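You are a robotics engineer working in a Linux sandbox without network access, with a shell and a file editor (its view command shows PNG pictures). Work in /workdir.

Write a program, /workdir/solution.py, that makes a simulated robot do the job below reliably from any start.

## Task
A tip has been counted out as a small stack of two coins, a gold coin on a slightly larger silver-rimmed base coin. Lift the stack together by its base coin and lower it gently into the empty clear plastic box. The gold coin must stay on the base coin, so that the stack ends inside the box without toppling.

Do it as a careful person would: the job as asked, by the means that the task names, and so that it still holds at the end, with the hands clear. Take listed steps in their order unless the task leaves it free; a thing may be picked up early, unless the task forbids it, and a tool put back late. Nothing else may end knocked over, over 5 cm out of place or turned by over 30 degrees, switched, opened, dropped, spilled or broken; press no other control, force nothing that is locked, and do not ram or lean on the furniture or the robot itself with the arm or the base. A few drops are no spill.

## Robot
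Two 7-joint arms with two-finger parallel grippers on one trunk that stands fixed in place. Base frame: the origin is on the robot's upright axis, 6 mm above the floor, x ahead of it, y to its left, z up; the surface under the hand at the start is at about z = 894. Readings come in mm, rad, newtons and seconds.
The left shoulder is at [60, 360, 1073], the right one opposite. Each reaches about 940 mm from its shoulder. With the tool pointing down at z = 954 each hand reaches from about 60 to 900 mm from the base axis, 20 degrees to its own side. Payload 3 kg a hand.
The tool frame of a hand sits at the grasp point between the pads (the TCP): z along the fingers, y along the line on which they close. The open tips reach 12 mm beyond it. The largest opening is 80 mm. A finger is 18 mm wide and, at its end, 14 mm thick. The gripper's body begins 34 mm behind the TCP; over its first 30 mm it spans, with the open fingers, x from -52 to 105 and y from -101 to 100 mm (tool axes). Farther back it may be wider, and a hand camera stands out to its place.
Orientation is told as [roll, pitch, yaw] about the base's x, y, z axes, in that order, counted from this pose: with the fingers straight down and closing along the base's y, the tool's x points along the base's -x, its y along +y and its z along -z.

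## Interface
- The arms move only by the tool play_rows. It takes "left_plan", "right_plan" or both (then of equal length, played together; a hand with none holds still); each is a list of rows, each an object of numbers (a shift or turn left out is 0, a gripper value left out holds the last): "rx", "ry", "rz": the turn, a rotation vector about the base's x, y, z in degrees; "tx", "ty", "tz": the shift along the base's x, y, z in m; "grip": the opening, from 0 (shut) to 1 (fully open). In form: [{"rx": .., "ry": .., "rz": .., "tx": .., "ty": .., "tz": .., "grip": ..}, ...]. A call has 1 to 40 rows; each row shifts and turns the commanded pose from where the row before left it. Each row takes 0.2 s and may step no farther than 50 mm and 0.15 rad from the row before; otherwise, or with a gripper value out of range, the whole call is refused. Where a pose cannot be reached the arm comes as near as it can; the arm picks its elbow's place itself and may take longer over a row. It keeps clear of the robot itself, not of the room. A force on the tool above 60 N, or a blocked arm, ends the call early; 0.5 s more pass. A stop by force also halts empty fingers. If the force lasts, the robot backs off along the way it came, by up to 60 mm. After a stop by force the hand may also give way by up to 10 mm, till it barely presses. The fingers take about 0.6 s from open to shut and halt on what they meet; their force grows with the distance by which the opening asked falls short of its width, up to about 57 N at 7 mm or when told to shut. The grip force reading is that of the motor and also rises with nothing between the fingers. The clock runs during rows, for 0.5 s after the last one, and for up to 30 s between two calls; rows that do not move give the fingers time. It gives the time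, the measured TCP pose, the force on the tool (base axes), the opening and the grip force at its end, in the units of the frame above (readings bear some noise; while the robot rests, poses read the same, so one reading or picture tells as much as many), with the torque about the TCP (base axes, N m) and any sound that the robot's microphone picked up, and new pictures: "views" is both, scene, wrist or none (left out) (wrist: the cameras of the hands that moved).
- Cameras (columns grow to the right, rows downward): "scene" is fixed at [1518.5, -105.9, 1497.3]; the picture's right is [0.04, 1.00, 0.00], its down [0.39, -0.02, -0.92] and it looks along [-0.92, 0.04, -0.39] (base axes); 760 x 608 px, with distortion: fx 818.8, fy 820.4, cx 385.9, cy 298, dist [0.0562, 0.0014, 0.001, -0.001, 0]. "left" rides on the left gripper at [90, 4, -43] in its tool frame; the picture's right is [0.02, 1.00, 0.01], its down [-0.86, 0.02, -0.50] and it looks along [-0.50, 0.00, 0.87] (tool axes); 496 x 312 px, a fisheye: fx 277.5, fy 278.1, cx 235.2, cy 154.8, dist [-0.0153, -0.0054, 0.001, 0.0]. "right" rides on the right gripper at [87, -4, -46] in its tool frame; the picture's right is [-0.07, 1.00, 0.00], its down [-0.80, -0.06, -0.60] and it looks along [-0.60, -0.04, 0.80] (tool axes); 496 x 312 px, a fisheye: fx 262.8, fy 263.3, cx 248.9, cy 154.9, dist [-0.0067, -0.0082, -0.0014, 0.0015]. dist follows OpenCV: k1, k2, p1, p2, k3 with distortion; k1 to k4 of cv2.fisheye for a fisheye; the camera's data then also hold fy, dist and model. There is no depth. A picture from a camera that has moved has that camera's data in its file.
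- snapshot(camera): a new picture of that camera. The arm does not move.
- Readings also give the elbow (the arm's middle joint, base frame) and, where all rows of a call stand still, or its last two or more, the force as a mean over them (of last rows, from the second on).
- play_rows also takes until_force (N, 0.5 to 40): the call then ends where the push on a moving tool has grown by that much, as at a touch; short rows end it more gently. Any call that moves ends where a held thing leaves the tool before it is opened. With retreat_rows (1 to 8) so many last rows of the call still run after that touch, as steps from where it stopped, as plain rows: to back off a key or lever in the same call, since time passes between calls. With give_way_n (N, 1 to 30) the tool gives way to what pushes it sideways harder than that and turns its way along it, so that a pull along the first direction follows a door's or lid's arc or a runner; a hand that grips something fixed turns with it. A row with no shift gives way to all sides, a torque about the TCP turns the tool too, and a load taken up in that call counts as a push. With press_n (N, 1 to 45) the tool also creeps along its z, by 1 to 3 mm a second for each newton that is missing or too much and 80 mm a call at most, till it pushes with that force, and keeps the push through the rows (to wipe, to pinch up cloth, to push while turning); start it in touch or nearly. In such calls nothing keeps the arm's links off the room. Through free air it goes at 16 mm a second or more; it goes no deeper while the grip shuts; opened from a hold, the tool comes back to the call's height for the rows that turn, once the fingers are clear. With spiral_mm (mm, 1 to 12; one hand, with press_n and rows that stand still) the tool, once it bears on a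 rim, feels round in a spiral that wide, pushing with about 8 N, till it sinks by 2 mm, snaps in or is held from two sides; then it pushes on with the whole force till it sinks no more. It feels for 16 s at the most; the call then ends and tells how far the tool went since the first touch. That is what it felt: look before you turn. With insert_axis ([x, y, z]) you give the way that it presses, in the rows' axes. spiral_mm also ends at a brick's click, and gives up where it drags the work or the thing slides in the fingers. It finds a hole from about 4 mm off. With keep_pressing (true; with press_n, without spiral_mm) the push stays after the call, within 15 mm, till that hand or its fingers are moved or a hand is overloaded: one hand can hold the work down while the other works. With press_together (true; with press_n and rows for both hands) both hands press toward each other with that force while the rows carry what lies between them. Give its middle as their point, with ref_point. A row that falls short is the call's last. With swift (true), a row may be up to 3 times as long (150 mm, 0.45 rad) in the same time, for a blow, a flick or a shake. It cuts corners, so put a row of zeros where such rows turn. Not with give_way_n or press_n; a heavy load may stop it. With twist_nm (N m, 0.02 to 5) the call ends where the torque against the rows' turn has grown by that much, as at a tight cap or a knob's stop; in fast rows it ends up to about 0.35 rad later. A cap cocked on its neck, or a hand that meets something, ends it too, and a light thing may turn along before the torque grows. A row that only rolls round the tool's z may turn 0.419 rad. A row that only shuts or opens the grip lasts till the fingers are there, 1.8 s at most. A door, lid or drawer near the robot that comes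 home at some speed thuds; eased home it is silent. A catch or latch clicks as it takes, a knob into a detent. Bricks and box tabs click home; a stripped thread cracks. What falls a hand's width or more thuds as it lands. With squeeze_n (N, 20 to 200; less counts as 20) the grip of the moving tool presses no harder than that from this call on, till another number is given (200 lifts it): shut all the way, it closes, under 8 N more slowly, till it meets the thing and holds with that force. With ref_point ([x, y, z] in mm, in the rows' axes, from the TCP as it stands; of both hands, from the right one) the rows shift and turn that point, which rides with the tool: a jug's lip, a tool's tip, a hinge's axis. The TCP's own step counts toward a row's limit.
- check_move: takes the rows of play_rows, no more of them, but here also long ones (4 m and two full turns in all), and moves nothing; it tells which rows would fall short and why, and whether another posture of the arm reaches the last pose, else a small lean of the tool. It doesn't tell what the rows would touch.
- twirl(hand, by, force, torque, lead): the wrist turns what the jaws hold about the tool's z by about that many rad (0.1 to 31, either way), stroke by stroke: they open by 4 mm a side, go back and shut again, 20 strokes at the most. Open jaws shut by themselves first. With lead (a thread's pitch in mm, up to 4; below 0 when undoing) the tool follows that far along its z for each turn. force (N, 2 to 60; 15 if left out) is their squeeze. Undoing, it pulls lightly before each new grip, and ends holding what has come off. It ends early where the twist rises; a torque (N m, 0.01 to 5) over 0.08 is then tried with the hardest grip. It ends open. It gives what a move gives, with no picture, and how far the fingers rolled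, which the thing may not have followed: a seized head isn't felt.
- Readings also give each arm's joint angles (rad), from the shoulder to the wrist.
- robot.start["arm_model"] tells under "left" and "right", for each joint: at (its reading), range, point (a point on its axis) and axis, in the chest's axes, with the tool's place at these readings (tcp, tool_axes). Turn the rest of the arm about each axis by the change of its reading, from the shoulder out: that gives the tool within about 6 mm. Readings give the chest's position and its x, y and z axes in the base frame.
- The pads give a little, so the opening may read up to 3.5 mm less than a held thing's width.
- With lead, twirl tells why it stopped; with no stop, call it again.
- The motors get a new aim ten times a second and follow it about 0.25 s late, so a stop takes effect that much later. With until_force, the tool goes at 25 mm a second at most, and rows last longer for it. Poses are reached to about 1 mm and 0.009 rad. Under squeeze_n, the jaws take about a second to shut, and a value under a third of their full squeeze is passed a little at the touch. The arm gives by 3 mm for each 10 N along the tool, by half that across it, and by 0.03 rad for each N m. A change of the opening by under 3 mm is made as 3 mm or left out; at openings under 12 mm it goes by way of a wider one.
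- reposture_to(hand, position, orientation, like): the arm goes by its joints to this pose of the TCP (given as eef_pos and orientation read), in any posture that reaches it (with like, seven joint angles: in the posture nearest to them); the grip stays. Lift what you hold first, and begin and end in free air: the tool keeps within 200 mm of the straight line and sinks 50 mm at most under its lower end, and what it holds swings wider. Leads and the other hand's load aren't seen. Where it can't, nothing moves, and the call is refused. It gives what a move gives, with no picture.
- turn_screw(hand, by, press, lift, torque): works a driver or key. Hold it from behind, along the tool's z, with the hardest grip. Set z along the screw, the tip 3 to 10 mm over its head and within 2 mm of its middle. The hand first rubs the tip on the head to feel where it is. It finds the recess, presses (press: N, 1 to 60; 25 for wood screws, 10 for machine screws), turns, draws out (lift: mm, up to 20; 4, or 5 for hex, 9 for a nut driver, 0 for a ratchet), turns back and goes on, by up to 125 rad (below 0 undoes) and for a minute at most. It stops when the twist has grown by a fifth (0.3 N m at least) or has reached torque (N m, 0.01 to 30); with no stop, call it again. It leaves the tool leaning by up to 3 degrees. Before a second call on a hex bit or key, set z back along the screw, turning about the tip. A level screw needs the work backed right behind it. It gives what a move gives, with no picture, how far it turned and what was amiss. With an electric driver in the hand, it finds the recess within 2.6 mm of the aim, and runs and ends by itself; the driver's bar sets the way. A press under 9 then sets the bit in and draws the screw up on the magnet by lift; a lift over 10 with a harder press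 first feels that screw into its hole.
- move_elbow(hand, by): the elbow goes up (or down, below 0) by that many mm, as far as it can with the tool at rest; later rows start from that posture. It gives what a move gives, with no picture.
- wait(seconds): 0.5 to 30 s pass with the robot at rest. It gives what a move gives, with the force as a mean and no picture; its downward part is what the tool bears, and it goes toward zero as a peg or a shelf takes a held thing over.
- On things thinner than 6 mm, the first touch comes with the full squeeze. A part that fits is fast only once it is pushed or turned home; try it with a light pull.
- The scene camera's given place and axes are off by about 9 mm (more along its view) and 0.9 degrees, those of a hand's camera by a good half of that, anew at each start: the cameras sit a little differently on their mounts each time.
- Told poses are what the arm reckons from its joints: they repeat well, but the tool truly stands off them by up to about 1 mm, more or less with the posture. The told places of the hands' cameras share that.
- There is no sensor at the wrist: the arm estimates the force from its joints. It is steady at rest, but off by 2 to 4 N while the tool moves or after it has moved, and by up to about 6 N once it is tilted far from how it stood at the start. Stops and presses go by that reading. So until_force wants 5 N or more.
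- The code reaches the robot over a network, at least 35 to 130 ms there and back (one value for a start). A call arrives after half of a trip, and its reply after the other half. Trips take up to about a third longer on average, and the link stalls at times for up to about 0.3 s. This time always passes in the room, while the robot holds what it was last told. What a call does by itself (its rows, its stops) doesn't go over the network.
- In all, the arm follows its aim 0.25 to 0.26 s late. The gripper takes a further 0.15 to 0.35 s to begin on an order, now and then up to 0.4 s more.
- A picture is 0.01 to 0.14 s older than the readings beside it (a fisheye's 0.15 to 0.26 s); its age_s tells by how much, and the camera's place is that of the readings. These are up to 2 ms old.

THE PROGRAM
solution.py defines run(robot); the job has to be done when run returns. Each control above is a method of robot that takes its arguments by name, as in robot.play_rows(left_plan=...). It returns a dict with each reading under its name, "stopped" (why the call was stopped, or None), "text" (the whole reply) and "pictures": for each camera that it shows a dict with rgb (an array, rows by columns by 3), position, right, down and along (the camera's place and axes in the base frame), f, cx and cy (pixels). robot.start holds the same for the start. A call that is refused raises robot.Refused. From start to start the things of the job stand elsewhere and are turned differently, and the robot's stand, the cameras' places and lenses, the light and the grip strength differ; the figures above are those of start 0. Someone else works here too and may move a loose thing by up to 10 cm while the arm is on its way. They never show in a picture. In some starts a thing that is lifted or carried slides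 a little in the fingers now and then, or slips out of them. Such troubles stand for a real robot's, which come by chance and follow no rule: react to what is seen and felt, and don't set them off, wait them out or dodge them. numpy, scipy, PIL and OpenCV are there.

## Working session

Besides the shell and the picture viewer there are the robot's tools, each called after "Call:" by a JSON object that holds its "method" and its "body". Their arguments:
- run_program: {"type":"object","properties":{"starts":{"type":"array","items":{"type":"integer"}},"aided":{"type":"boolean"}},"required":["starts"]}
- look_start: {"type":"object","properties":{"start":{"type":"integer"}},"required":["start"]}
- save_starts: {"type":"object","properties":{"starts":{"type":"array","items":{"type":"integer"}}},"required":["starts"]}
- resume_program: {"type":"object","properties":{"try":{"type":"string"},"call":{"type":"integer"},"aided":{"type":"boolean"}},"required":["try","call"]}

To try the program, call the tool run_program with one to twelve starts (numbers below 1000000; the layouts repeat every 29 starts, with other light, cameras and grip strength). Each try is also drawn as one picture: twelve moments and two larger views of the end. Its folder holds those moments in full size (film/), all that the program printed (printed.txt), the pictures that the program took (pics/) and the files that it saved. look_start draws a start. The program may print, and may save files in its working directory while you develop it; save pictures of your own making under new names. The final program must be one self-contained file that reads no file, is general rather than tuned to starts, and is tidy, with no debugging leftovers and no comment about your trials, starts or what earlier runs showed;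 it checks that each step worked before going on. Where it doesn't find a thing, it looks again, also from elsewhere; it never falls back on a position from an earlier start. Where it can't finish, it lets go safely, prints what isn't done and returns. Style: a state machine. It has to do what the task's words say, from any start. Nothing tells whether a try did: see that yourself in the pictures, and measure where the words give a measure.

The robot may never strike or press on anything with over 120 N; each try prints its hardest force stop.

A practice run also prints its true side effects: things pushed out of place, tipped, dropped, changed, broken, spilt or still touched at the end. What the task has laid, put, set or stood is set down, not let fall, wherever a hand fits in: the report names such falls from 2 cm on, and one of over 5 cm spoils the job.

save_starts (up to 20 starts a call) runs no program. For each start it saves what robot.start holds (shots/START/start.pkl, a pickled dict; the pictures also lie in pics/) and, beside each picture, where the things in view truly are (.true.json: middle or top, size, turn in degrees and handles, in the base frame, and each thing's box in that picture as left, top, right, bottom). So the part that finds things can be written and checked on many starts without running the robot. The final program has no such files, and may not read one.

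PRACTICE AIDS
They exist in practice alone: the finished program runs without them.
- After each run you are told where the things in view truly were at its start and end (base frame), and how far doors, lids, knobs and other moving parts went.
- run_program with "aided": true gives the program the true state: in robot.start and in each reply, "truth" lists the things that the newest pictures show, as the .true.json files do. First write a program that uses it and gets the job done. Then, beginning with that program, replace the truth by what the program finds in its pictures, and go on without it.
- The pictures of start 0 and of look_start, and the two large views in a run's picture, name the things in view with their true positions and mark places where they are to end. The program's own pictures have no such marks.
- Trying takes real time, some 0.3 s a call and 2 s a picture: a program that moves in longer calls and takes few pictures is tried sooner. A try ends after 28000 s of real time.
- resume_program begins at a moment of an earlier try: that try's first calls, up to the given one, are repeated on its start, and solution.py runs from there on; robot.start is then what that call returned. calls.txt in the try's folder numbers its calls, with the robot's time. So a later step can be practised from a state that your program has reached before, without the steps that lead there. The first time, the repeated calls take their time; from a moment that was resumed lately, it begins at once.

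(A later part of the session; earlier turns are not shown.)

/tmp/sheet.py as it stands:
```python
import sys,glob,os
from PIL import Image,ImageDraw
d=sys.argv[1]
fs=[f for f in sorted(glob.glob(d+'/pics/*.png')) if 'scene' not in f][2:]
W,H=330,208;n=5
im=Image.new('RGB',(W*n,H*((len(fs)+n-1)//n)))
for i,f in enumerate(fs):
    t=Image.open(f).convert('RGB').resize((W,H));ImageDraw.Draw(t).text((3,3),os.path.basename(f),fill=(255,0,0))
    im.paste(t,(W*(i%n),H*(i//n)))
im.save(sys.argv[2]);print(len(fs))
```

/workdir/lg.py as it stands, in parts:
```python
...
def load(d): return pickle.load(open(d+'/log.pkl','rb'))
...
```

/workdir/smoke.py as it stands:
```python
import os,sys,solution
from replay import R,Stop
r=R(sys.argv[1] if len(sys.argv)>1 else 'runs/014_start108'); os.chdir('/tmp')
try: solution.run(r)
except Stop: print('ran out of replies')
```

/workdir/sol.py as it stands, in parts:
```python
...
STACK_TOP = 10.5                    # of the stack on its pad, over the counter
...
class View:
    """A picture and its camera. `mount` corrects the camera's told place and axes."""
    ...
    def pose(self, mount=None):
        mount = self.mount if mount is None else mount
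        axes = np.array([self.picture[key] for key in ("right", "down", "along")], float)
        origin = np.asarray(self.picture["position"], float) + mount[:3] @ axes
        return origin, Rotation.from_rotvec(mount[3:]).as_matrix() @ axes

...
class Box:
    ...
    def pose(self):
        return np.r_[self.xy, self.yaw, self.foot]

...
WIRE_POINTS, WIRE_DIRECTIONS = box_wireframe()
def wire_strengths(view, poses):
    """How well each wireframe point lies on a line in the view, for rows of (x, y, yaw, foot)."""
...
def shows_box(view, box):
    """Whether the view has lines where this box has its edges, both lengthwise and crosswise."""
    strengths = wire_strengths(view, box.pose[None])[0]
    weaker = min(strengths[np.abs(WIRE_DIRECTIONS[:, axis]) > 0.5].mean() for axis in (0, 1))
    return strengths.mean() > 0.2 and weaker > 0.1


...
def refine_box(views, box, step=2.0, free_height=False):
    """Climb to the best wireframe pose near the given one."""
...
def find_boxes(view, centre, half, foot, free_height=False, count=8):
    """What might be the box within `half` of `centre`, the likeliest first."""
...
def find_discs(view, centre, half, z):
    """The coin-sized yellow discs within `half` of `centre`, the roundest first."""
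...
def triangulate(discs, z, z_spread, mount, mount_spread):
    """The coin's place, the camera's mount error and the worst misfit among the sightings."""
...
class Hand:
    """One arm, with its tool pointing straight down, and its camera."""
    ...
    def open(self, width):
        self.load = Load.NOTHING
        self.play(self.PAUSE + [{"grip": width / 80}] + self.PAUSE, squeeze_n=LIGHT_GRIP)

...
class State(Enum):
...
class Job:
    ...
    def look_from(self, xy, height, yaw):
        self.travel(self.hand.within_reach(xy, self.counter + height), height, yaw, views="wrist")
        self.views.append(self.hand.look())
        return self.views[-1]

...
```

View /tmp/s189.png

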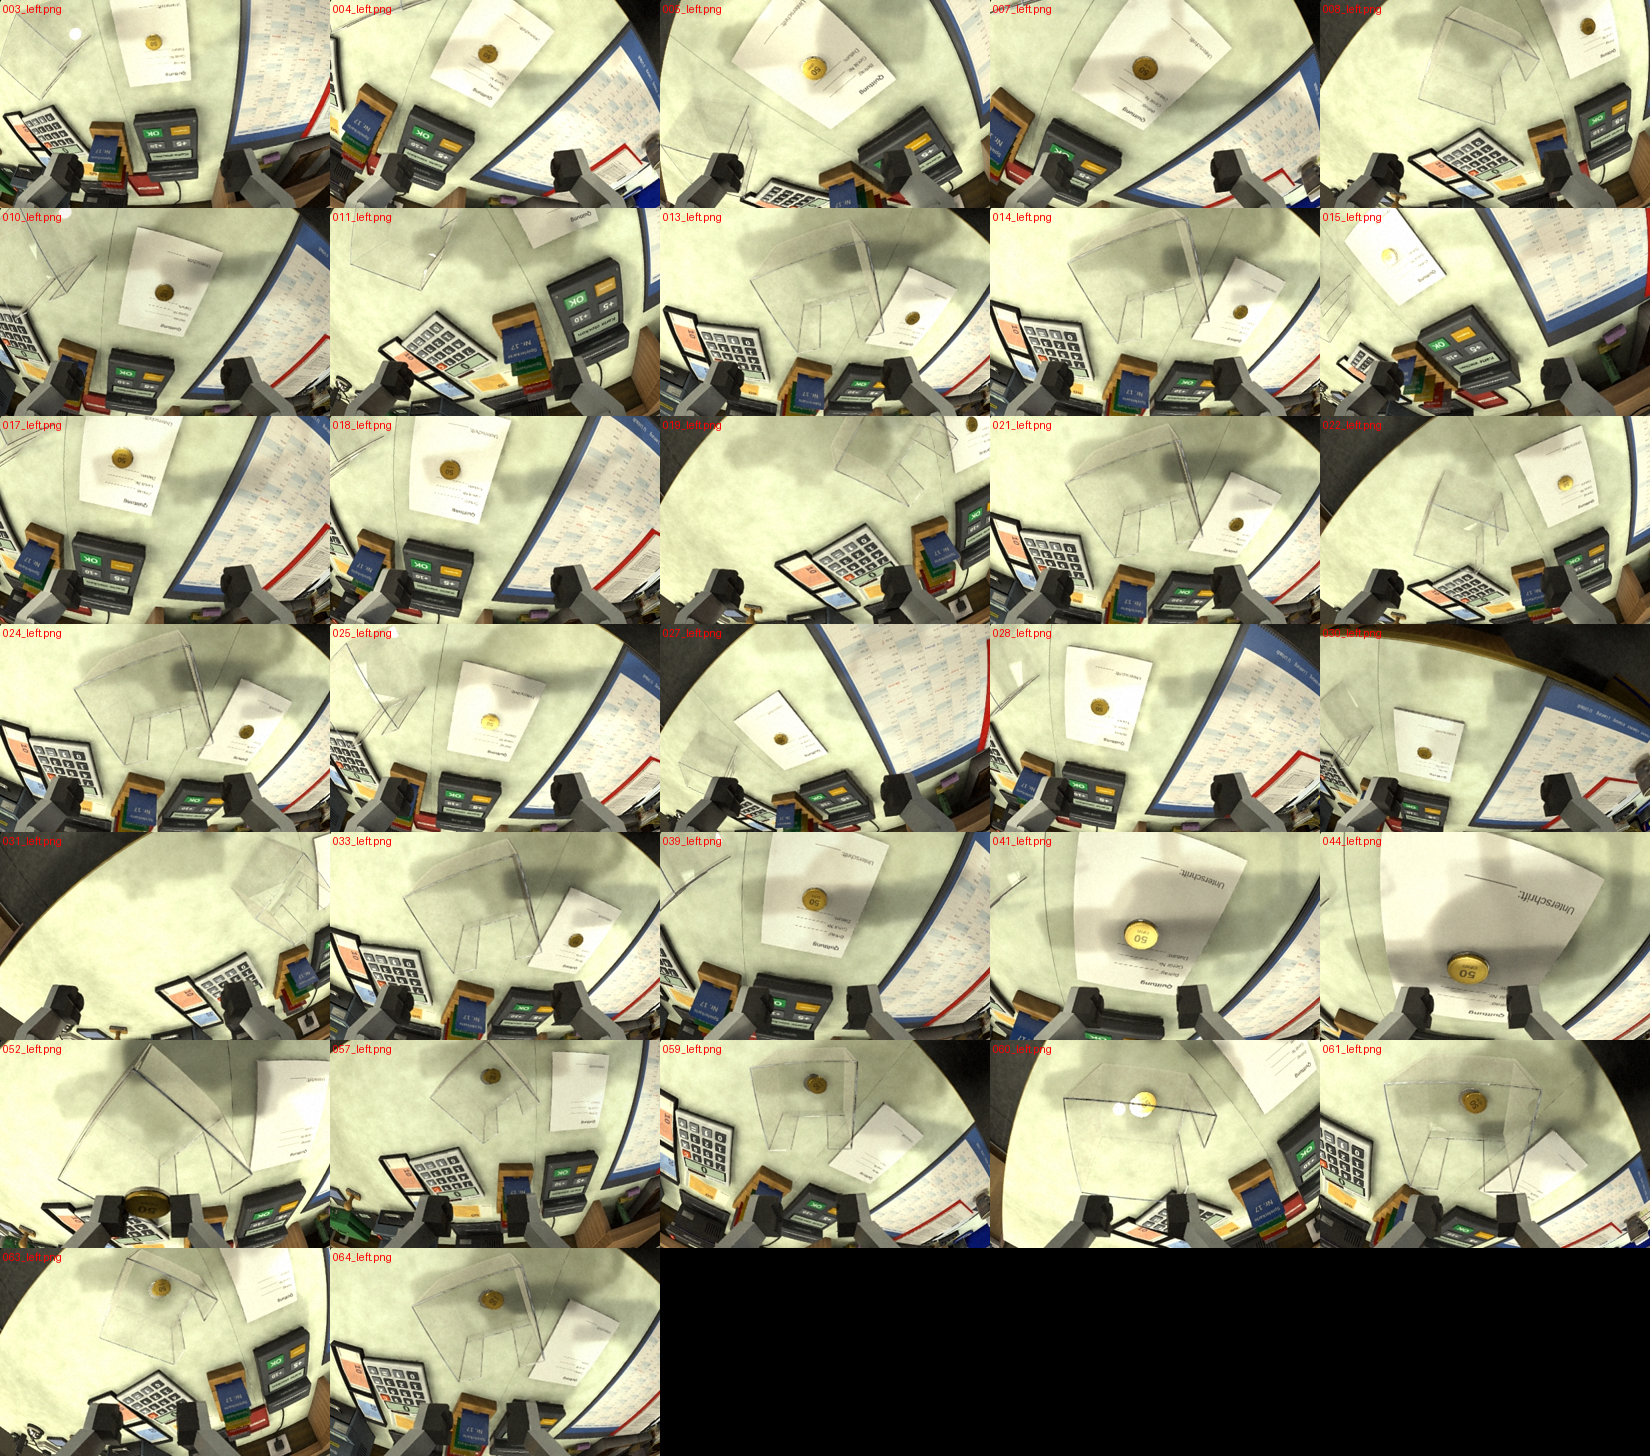

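View /tmp/s172.png

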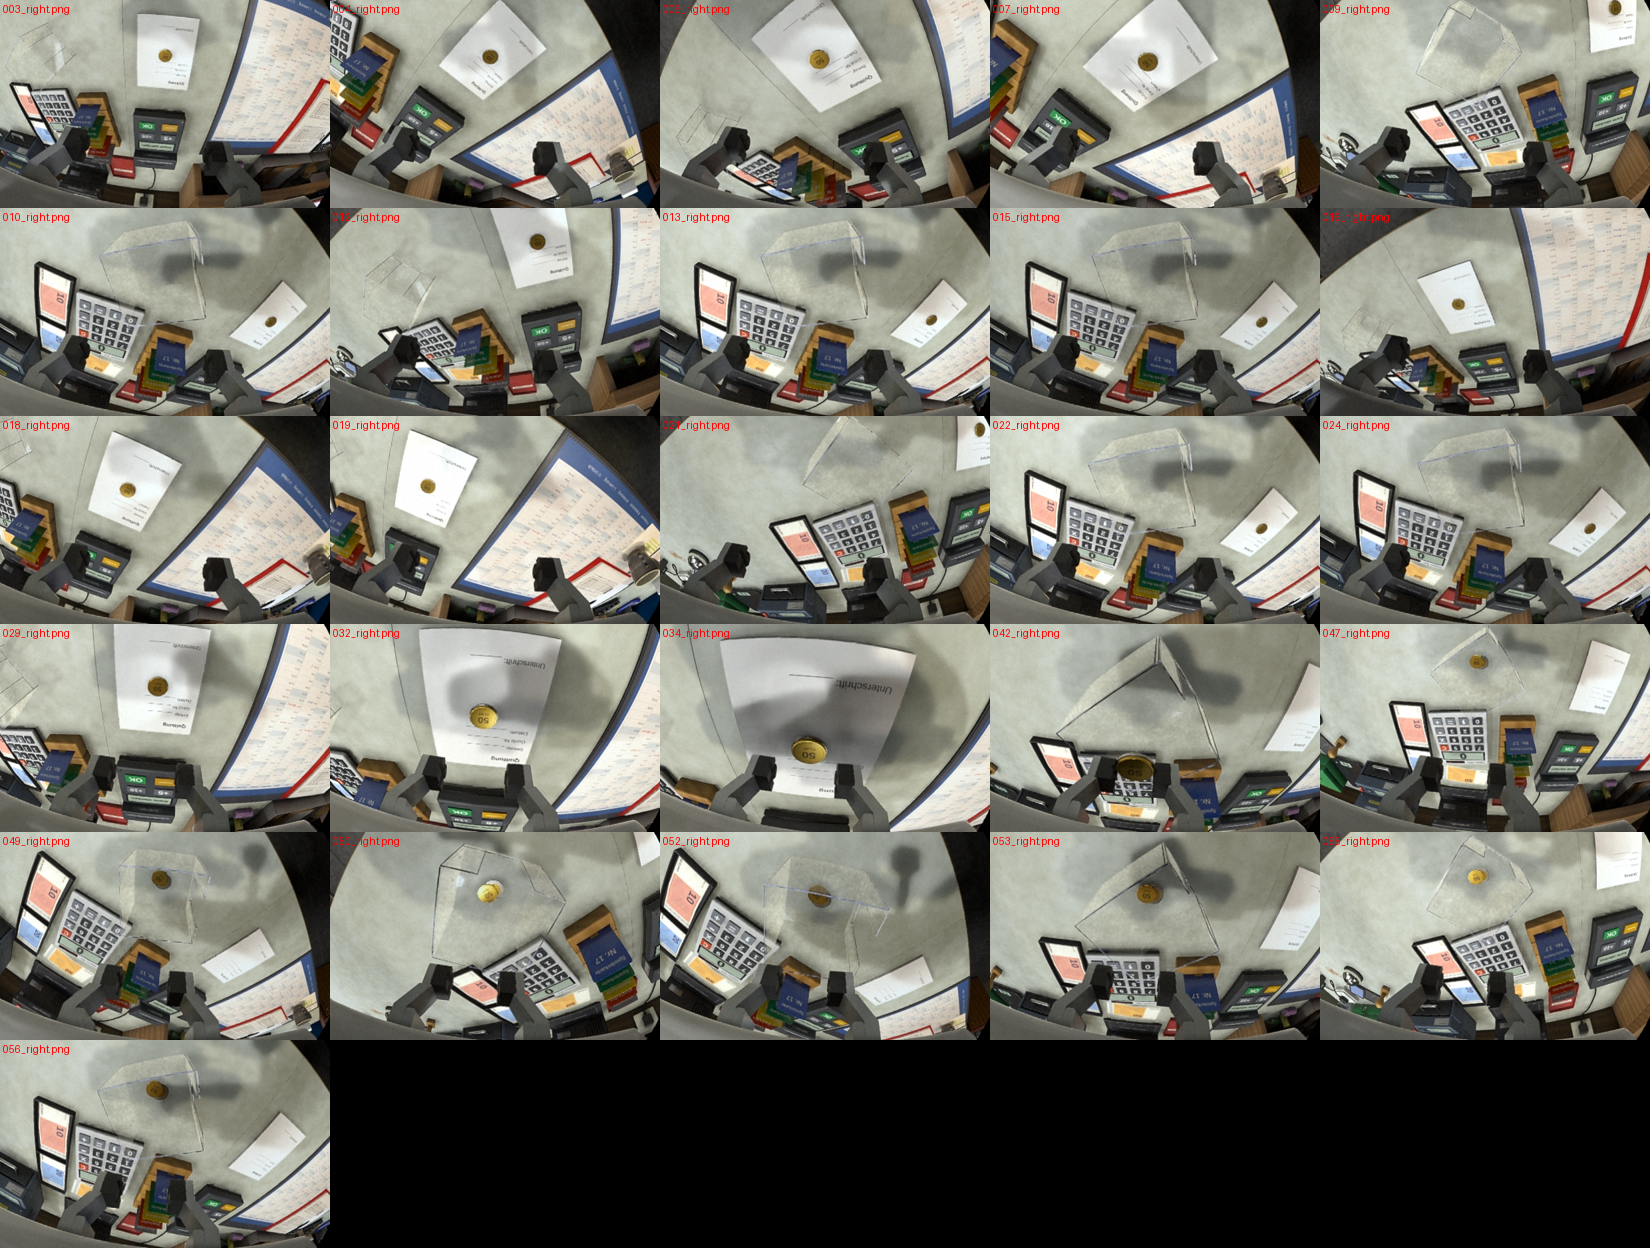

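```bash
cd /workdir && ls; cat build.sh dev.sh; ls src; cat runs/056_start189/pics/003_left.json; python3 /tmp/sheet.py runs/055_start181 /tmp/s181.png; python3 /tmp/sheet.py runs/055_start178 /tmp/s178.png
```

```text
__pycache__
arm.py
att.py
build.sh
collect.py
data.py
dev.sh
dropbody.py
drops.py
drops2.py
drops3.py
drops4.py
droptest.py
ed.py
exp_deep.py
exp_drop.py
exp_hold.py
exp_in.py
exp_tip.py
exp_tip2.py
exp_tip3.py
exp_wall.py
exp_wall_v031.py
expbase.py
harness.py
holds.py
inj.py
inj_pics.py
inj_res.py
inj_tilt.py
land.py
leanview.py
lev.py
lev2.py
lg.py
lib0.py
logit.py
mont.py
mounts.pkl
phase.py
phase2.py
pics
pv.py
replay.py
runs
shots
smoke.py
sol.py
solution.py
src
src_corner
src_v13
src_v14
src_v15
src_v16
src_v17
start0
t_box.py
t_box2.py
t_coin.py
t_core.py
t_corner.py
t_diag.py
t_lean.py
t_over.py
t_pad.py
t_sep.py
t_v.py
tilt.py
tk.py
tl.py
tr.py
trc.py
up.py
v
cat src/*.py > sol.py
sh build.sh; cat sol.py harness.py $1 > solution.py; python smoke.py 2>&1 | tail -4; python -m pyflakes sol.py 2>/dev/null
a_head.py
b_view.py
c_box.py
d_coin.py
e_plan.py
f_hand.py
g_job.py
{"position": [528.6, 117.5, 1174.8], "right": [0.0304, 0.9991, 0.0296], "down": [0.7774, -0.0422, 0.6275], "along": [0.6282, 0.004, -0.778], "f": 266.5, "cx": 251.7, "cy": 157.8, "fy": 267.1, "dist": [-0.0026, -0.0042, 0.0, 0.0], "model": "fisheye", "age_s": 0.228}24
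38
```

```bash
cd /workdir && cat data.py; echo ------; cat replay.py; echo ------; cat t_box2.py; echo -----; cat smoke.py; echo ----; cat harness.py | head -80; nproc
```

```text
import pickle,glob,numpy as np
from tr import truth as T0
def frames(pat):
    for d in sorted(glob.glob(pat)):
        K={}
        for tag,side,r in pickle.load(open(d+'/log.pkl','rb')):
            for t in r.get('truth') or []: K[t['name']]=t
            if side and side in (r.get('pictures') or {}): yield d,tag.split()[0] if tag else '',side,r,dict(K)
def shots(S):
    for s in S: yield s,pickle.load(open(f'shots/{s}/start.pkl','rb')),T0(s)
------
import pickle,sys,numpy as np
from lg import load
import sol
np.set_printoptions(precision=1,suppress=True,linewidth=200)
class Stop(BaseException): pass
class R:
    class Refused(Exception): pass
    def __init__(s,d,upto=None):
        L=load(d); s.start=L[0][2]; s.calls=[r for k,_,r in L if k=='call'][:upto]; s.n=0
    def play_rows(s,**k):
        if s.n>=len(s.calls): raise Stop
        s.n+=1; return s.calls[s.n-1]
def job(d,until):
    j=sol.Job(R(d))
    def stop(): raise Stop
    setattr(j,until,stop)
    try: j.run()
    except Stop: pass
    return j
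if __name__=='__main__':
  for d in sys.argv[1:]:
    j=job(d,'carry'); b=j.box
    c=sol.crowding(j.views,b.xy,b.rim-10); g=sol.finger_gaps(b,b.xy)
    idx=[i for i in range(1,len(g)-1) if g[i]>=g[i-1] and g[i]>g[i+1] and g[i]>4]
    print(d,b.xy,[(int(np.degrees(sol.YAWS[i])),round(float(g[i]),1),round(float(c[i]),1)) for i in idx])
------
from sol import *; from data import *; import time,collections
M=pickle.load(open('mounts.pkl','rb'))
def rep(bs,b):
    good=[x for x in bs if length(x.xy-b['centre'][:2])<12 and abs(wrapped(x.yaw-np.radians(b['yaw']),np.pi/2))<.12]
    bad=[x for x in bs if length(x.xy-b['centre'][:2])>=12]
    s='%2.0f(%.1f)'%(100*good[0].score,length(good[0].xy-b['centre'][:2])) if good else '--'
    if good and abs(wrapped(good[0].yaw-np.radians(b['yaw']),2*np.pi))>.2: s+='r'
    return s+'/%2.0f'%(100*bad[0].score if bad else 0)
t=time.time();D=collections.defaultdict(list)
for d,tag,side,r,K in frames('runs/005*'):
    if tag in('survey','box1','box2','near','over','up'):
        b=K['note box'];v=View(r['pictures'][side],M[d])
        tb=refine_box([v],Box(np.array(b['centre'][:2]),np.radians(b['yaw']),b['foot_top_z'][0]),1.0)
        D[tag].append('[%.0f]'%(100*tb.score)+rep(find_boxes(v,np.array(b['centre'][:2]),150,b['foot_top_z'][0],False),b))
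for k,v in D.items(): print(k,' '.join(v))
print(time.time()-t)
-----
import os,sys,solution
from replay import R,Stop
r=R(sys.argv[1] if len(sys.argv)>1 else 'runs/014_start108'); os.chdir('/tmp')
try: solution.run(r)
except Stop: print('ran out of replies')
----


# ---- development harness (not part of the final program)
import pickle, traceback, time
def _wrap(job, log):
    for st in State:
        n = st.name.lower()
        if hasattr(job, n):
            def mk(f, n):
                def g():
                    log.append(('state', n, None))
                    try: return f()
                    finally:
                        h = job.hand
                        log.append(('after', n, dict(gold=job.gold and job.gold.place.copy(), base=job.base and job.base.place.copy(), box=job.box and (job.box.pose, job.box.score), counter=job.counter, side=h and h.side, mount=h and h.mount.copy(), pos=h and h.reading('eef_pos'), yaw=h and h.yaw, w=h and h.reading('grip_width'), t=h and h.reply['t'], hints=(list(job.coin_hints), list(job.box_hints)))))
                return g
            setattr(job, n, mk(getattr(job, n), n))
class _Robot:
    def __init__(s, r, log): s.r, s.log, s.start, s.Refused = r, log, r.start, r.Refused
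    def play_rows(s, **k):
        try: r = s.r.play_rows(**k)
        except s.Refused as e: print('REFUSED', e); raise
        s.log.append(('call', k, r)); return r
def run(robot):
    log = [('start', None, robot.start)]
    job = Job(_Robot(robot, log))
    if 'inject' in globals(): inject(job, log)
    _wrap(job, log)
    try: job.run()
    finally:
        pickle.dump(log, open('log.pkl', 'wb'))
        ab = dict(survey='S', decide='', find_gold='g', find_base='e', find_box='b', lift='U', hover='H', approach='A', grip='G', carry='C', lower='L', release='R', finish='F')
        print(''.join(ab.get(n, '[%s]' % n) for k, n, _ in log if k == 'state'))
2
```

```bash
cd /workdir && cat > fb.py <<'E'
import json,glob,sys,numpy as np
from PIL import Image
import sol
from sol import *
np.set_printoptions(precision=2,suppress=True,linewidth=200)
def pic(f):
    p=json.load(open(f[:-4]+'.json')); p['rgb']=np.array(Image.open(f).convert('RGB')); return p
def mount_of(fs,xy,z):
    mount=np.zeros(6); ds=[]
    for f in fs:
        d=[d for d in find_discs(View(pic(f),mount),np.array(xy,float),40,z) if not d.glare]
        if d: ds.append(d[0])
    place,m,mis=triangulate(ds,908.5,8,mount,Hand.MOUNT_SPREAD)
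    return place,m
def parts(v,b):
    s=wire_strengths(v,b.pose[None])[0]
    return np.array([s.mean()]+[s[np.abs(WIRE_DIRECTIONS[:,a])>.5].mean() for a in (0,1,2)])
CASES={'runs/056_start189':((622,108),919,(595,-53),39,909),'runs/055_start172':None}
if __name__=='__main__':
    d='runs/056_start189'; xy,z,bxy,byaw,foot=CASES[d]
    fs=[f for f in sorted(glob.glob(d+'/pics/*.png')) if '000_' not in f]
    place,m=mount_of(fs[:4],xy,z); print(place,m)
    for f in fs[4:22]:
        v=View(pic(f),m)
        tb=refine_box([v],Box(np.array(bxy,float),np.radians(byaw),foot),1.0)
        g=find_boxes(v,np.array(bxy,float),180,place[2]-STACK_TOP,True)[:3]
        print(f[-12:],'true',tb.pose,parts(v,tb),'|',[(b.pose.round(1).tolist(),round(float(b.score),2),bool(shows_box(v,b))) for b in g])
E
python3 fb.py
```

```text
[621.62 107.51 912.53] [ 6.5   1.2   3.93  0.01 -0.    0.  ]
008_left.png true [593.4  -50.4    0.68 909.  ] [0.35 0.41 0.02 0.73] | [([591.9, -56.0, 5.4, 893.3], 0.25, True), ([584.5, -72.7, 3.8, 897.9], 0.18, False), ([583.7, 62.8, 3.2, 899.7], 0.16, False)]
010_left.png true [593.   -55.6    0.68 909.  ] [0.31 0.37 0.11 0.51] | [([598.4, -59.1, 0.7, 901.9], 0.33, True), ([569.0, 135.2, 3.2, 897.2], 0.24, True), ([571.9, 84.2, 0.1, 904.3], 0.21, True)]
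011_left.png true [592.4  -53.     0.68 909.  ] [0.36 0.53 0.24 0.3 ] | [([592.0, -52.1, 0.7, 910.7], 0.44, True), ([601.3, -50.4, 2.2, 904.6], 0.22, True), ([601.3, -50.4, 2.2, 904.6], 0.22, True)]
013_left.png true [597.   -52.     0.68 909.  ] [0.27 0.31 0.19 0.32] | [([598.1, -58.4, 2.3, 900.4], 0.32, True), ([573.9, 50.6, 1.7, 896.6], 0.28, True), ([570.0, 91.7, 3.2, 898.0], 0.18, False)]
014_left.png true [596.   -53.     0.68 909.  ] [0.26 0.33 0.16 0.32] | [([595.9, -59.4, 2.3, 901.1], 0.33, True), ([595.9, -59.4, 2.3, 901.1], 0.33, True), ([595.9, -59.4, 2.3, 901.1], 0.33, True)]
015_left.png true [593.   -56.2    0.69 909.  ] [0.23 0.03 0.05 0.76] | [([687.1, -53.4, 3.3, 895.6], 0.33, True), ([687.1, -53.4, 3.3, 895.6], 0.33, True), ([687.1, -53.4, 3.3, 895.6], 0.33, True)]
017_left.png true [593.  -56.2   0.7 909. ] [0.12 0.05 0.1  0.23] | [([651.7, 115.1, 3.2, 902.9], 0.21, True), ([651.7, 115.1, 3.2, 902.9], 0.21, True), ([651.7, 115.0, 3.2, 902.7], 0.21, True)]
018_left.png true [593.  -55.6   0.7 909. ] [0.09 0.04 0.09 0.16] | [([639.4, 117.5, 1.7, 908.4], 0.19, False), ([588.6, 109.6, 3.2, 900.5], 0.17, False), ([575.4, 109.6, 3.2, 903.0], 0.16, False)]
019_left.png true [591.8 -51.    0.7 909. ] [ 0.34  0.44 -0.03  0.71] | [([590.3, -51.3, 0.7, 910.7], 0.46, True), ([651.3, -10.6, 5.0, 898.6], 0.22, False), ([651.3, -10.6, 5.0, 898.6], 0.22, False)]
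021_left.png true [597.   -52.4    0.68 909.  ] [0.29 0.43 0.19 0.25] | [([591.8, -52.7, 0.7, 903.0], 0.33, False), ([574.6, 54.1, 0.1, 897.3], 0.25, True), ([577.0, 38.3, 0.1, 893.3], 0.2, False)]
022_left.png true [594.4  -51.     0.68 909.  ] [0.45 0.41 0.31 0.68] | [([596.4, -55.9, 3.8, 902.1], 0.45, True), ([562.8, 79.8, 0.1, 905.2], 0.38, True), ([560.7, 96.5, 4.8, 906.7], 0.32, True)]
024_left.png true [596.6  -52.4    0.68 909.  ] [0.3  0.43 0.19 0.26] | [([574.7, 52.7, 0.1, 900.6], 0.24, True), ([595.0, -53.6, 5.4, 893.3], 0.21, False), ([657.8, -132.2, 5.4, 894.2], 0.17, False)]
025_left.png true [594.6  -55.6    0.68 909.  ] [0.28 0.24 0.06 0.65] | [([567.0, 82.2, 0.1, 895.0], 0.3, True), ([561.3, 134.8, 3.2, 897.2], 0.22, True), ([562.0, 99.6, 0.1, 906.7], 0.2, False)]
027_left.png true [594.6  -54.     0.68 909.  ] [0.36 0.64 0.28 0.09] | [([593.7, -52.3, 0.7, 909.9], 0.37, True), ([552.6, 5.0, 0.5, 900.6], 0.25, True), ([577.8, -64.9, 3.8, 909.9], 0.22, False)]
028_left.png true [596.2  -55.6    0.74 909.  ] [0.14 0.01 0.17 0.28] | [([565.4, 110.4, 1.6, 901.4], 0.27, True), ([579.5, 112.1, 1.6, 902.6], 0.18, False), ([579.5, 112.1, 1.6, 902.6], 0.18, False)]
030_left.png true [596.2  -56.2    0.69 909.  ] [0.15 0.13 0.02 0.36] | [([528.9, 101.9, 4.8, 907.0], 0.27, True), ([445.6, 100.3, 1.6, 898.0], 0.23, True), ([543.2, -11.5, 1.1, 899.7], 0.21, False)]
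031_left.png true [593.   -49.8    0.71 909.  ] [0.23 0.21 0.11 0.43] | [([602.3, -45.5, 2.3, 899.0], 0.27, True), ([575.7, -25.6, 0.6, 908.3], 0.24, True), ([575.7, -25.6, 0.6, 908.3], 0.24, True)]
033_left.png true [595.4  -53.     0.68 909.  ] [0.29 0.43 0.16 0.28] | [([573.9, 54.5, 1.7, 897.9], 0.28, True), ([598.9, -60.7, 3.8, 898.0], 0.26, True), ([576.2, 37.9, 0.1, 894.8], 0.22, True)]
```

```bash
cd /workdir && cat lg.py | head -20; cat tr.py; cat > fb2.py <<'E'
import glob,pickle,os
seen=set()
for d in sorted(glob.glob('runs/0[1-5]*'),reverse=True):
    s=d.split('start')[1]
    if s in seen or not os.path.exists(d+'/log.pkl'): continue
    try: L=pickle.load(open(d+'/log.pkl','rb'))
    except Exception: continue
    out=[];cur=None
    for k,n,r in L:
        if k=='state': cur=n; c=0
        elif k=='call' and cur=='find_box': c+=1
        elif k=='after' and n=='find_box': out.append((c,r['box'] and round(float(r['box'][1]),2)))
    if out: seen.add(s); print(d[5:],out[:4],end=' | ')
E
python3 fb2.py
```

```text
import pickle,sys,numpy as np
np.set_printoptions(precision=1,suppress=True,linewidth=200)
def load(d): return pickle.load(open(d+'/log.pkl','rb'))
if __name__=='__main__':
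  mode=sys.argv[1]
  for d in sys.argv[2:]:
    print(d); n=0; cur=''
    for k,a,r in load(d):
        if k=='state': cur=a
        if k=='call':
            n+=1; s='left' if 'left_plan' in a else 'right'
            if mode=='all' or cur in mode.split(','):
                print('   ',n,'t%.1f'%r['t'],s[0],len(a[s+'_plan']),np.array(r[s+'_eef_pos']),np.degrees(r[s+'_orientation']),r[s+'_grip_width'],r[s+'_grip_force'],r[s+'_wrist_force'][2],'pic'*('views' in a),(r['stopped'] or '')[:50],[v for kk,v in r.items() if 'sound' in kk] or '')
        if k=='after' and a!='decide':
            print(a,n,'t%.0f'%r['t'],*[f'{q}={r[q]}' for q in('gold','base','corner') if r.get(q) is not None],'box=%s %.0fdeg %.2f'%(r['box'][0][[0,1,3]],np.degrees(r['box'][0][2]),r['box'][1]) if r['box'] and a in('find_box','hover','grip') else '','yaw %.0f w %.1f'%(np.degrees(r['yaw']),r['w']))
import json,pickle,sys
def truth(s):
    o={}
    for c in ('scene','left','right'):
        for t in json.load(open(f'shots/{s}/pics/000_{c}.true.json'))['things']:
            o.setdefault(t['name'],t)
    return o
if __name__=='__main__':
  for s in range(40):
    o=truth(s); d=pickle.load(open(f'shots/{s}/start.pkl','rb'))
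    f=lambda n:(f"{n[:4]} {o[n]['centre']} {o[n]['size']} {o[n]['yaw']} {o[n]['foot_top_z']}".replace('.0','') if n in o else 'none')
    print(s,f('two euro coin'),f('fifty cent coin')[20:],f('note box'),f('receipt pad'))
  for s in range(40):
    o=truth(s); d=pickle.load(open(f'shots/{s}/start.pkl','rb'))
    print(s,d['left_eef_pos'],d['right_eef_pos'],d['left_orientation'],d['pictures']['scene']['position'],d['pictures']['scene']['along'],d['pictures']['scene']['f'],d['chest position'],[n for n in o if 'key' not in n and n not in('two euro coin','fifty cent coin','note box','receipt pad','player card','ten euro banknote')])
054_start161 [(2, 0.57), (2, 0.62)] | 053_start160 [(2, 0.61), (2, 0.65)] | 050_start3001 [(2, 0.66), (3, 0.52)] | 046_start3008 [(2, 0.61), (2, 0.61)] | 046_start3007 [(2, 0.6), (2, 0.68), (2, 0.7)] | 046_start3006 [(2, 0.41), (2, 0.44)] | 046_start3005 [(2, 0.6), (2, 0.55)] | 046_start3004 [(2, 0.46), (2, 0.67), (2, 0.6)] | 046_start3003 [(2, 0.68), (2, 0.61)] | 046_start3002 [(2, 0.64), (2, 0.67)] | 039_start168 [(2, 0.48)] | 039_start165 [(2, 0.47)] | 039_start151 [(2, 0.61), (2, 0.55), (2, 0.5), (2, 0.54)] | 039_start145 [(2, 0.6)] | 033_start144 [(2, 0.55), (2, 0.59)] | 033_start143 [(2, 0.42), (2, 0.46), (2, 0.45)] | 033_start142 [(2, 0.51), (2, 0.51)] | 033_start141 [(2, 0.4), (2, 0.48)] | 033_start140 [(5, 0.34), (2, 0.56)] | 033_start139 [(2, 0.48), (2, 0.5)] | 033_start138 [(2, 0.49), (2, 0.54)] | 032_start137 [(2, 0.59), (2, 0.58)] | 032_start136 [(2, 0.58), (2, 0.57)] | 032_start135 [(5, 0.45), (2, 0.56)] | 032_start134 [(2, 0.45), (2, 0.56)] | 024_start133 [(2, 0.64), (2, 0.55)] | 024_start132 [(2, 0.49), (2, 0.54)] | 024_start131 [(2, 0.55), (2, 0.64)] | 024_start130 [(2, 0.73), (2, 0.7)] | 024_start129 [(2, 0.46)] | 024_start128 [(2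, 0.74), (2, 0.72)] | 024_start127 [(2, 0.66), (2, 0.64)] | 024_start126 [(2, 0.76), (2, 0.7)] | 024_start125 [(2, 0.69), (2, 0.65)] | 024_start124 [(2, 0.72), (2, 0.74)] | 024_start123 [(2, 0.45), (2, 0.61)] | 024_start122 [(2, 0.71), (2, 0.67)] | 023_start121 [(2, 0.56), (2, 0.63), (2, 0.63), (2, 0.63)] | 023_start120 [(2, 0.71), (2, 0.79), (2, 0.7)] | 023_start119 [(2, 0.54), (2, 0.54), (2, 0.56), (2, 0.58)] | 023_start118 [(2, 0.71), (2, 0.69), (2, 0.75), (2, 0.7)] | 020_start117 [(2, 0.37), (2, 0.34), (2, 0.33), (2, 0.36)] | 020_start116 [(2, 0.7), (2, 0.72), (2, 0.71), (2, 0.71)] | 020_start115 [(2, 0.56), (2, 0.62), (2, 0.65), (2, 0.64)] | 020_start114 [(2, 0.49), (2, 0.49), (2, 0.52), (2, 0.51)] | 020_start113 [(5, 0.42), (2, 0.55), (2, 0.58), (2, 0.55)] | 020_start112 [(2, 0.31), (2, 0.41)] | 014_start111 [(2, 0.57), (2, 0.56)] | 014_start110 [(2, 0.53), (2, 0.52), (2, 0.46)] | 014_start109 [(2, 0.46), (2, 0.54)] | 014_start108 [(2, 0.64), (2, 0.65)] | 014_start107 [(2, 0.42), (2, 0.52)] | 014_start106 [(2, 0.48), (2, 0.47)] | 013_start105 [(2, 0.58)] | 013_start104 [(2, 0.63), (2, 0.58)] | 013_start103 [(2, 0.72), (2, 0.69), (2, 0.62)] | 013_start102 [(4, 0.39), (2, 0.63)] | 013_start101 [(2, 0.43), (2, 0.68), (2, 0.68)] | 013_start100 [(2, 0.64), (2, 0.68), (2, 0.67), (2, 0.64)] | 010_start2 [(8, 0.54), (1, None), (4, 0.59), (4, 0.61)] | 010_start1 [(4, 0.51), (5, 0.6), (4, 0.59), (4, 0.51)] | 
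```

View /tmp/s177.png

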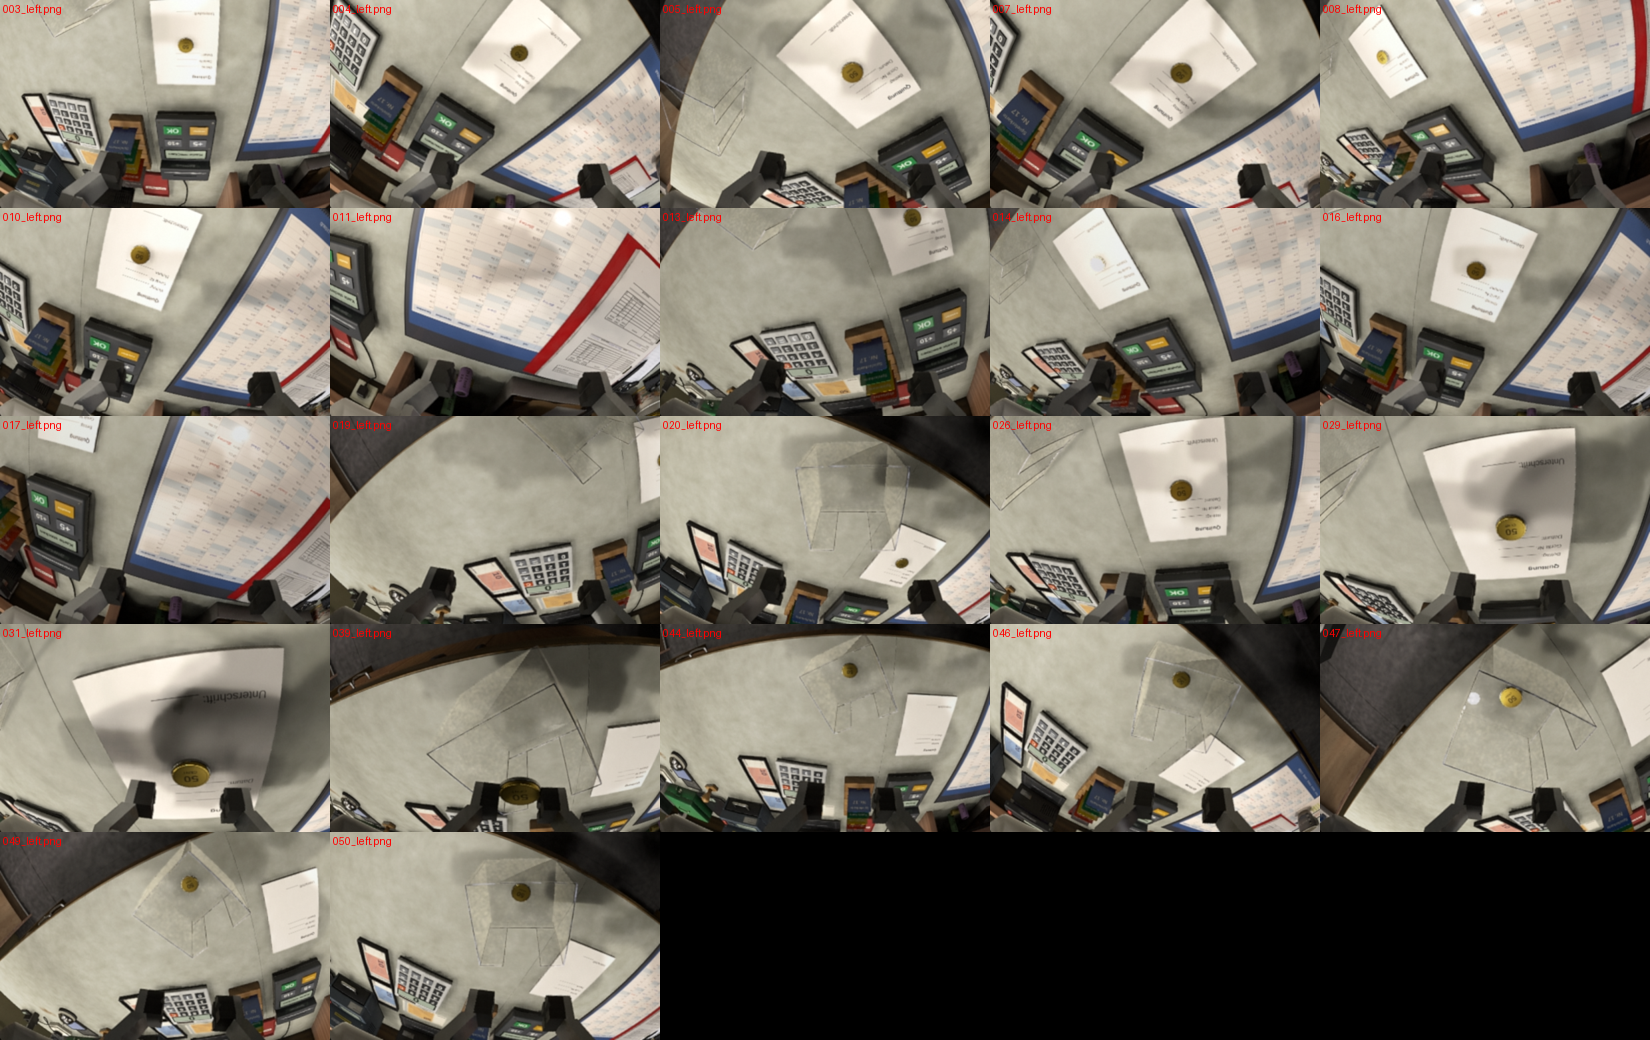

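```bash
cd /workdir && cat > exp_box.py <<'E'


def inject(job, log):
    def find_box():
        K = {}
        for k, _, r in log:
            if k in ('start', 'call'):
                for t in r.get('truth') or []: K[t['name']] = t
        for name, looks in (('note box', [(h, y) for h, s in ((200, 1), (150, -1)) for y in s * np.array([-1.2, -0.8, -0.4, 0, 0.4, 0.8, 1.2])]),
                            ('receipt pad', [(200, -0.4), (170, 0.4), (150, 1.1), (150, -1.1), (150, 0)])):
            for h, y in looks:
                job.look_from(np.array(K[name]['centre'][:2]) - (40 * (name != 'note box'), 0), h, y)
                for t in job.hand.reply.get('truth') or []: K[t['name']] = t
                log.append(('view', (name, h, y), (job.views[-1].picture, job.hand.mount.copy(), job.counter, dict(K))))
        return State.END
    job.find_box = find_box
E
sh dev.sh exp_box.py
```

```text
  File "/workdir/solution.py", line 1319, in find_box
    job.look_from(np.array(K[name]['centre'][:2]) - (40 * (name != 'note box'), 0), h, y)
                           ~^^^^^^
KeyError: 'note box'
```

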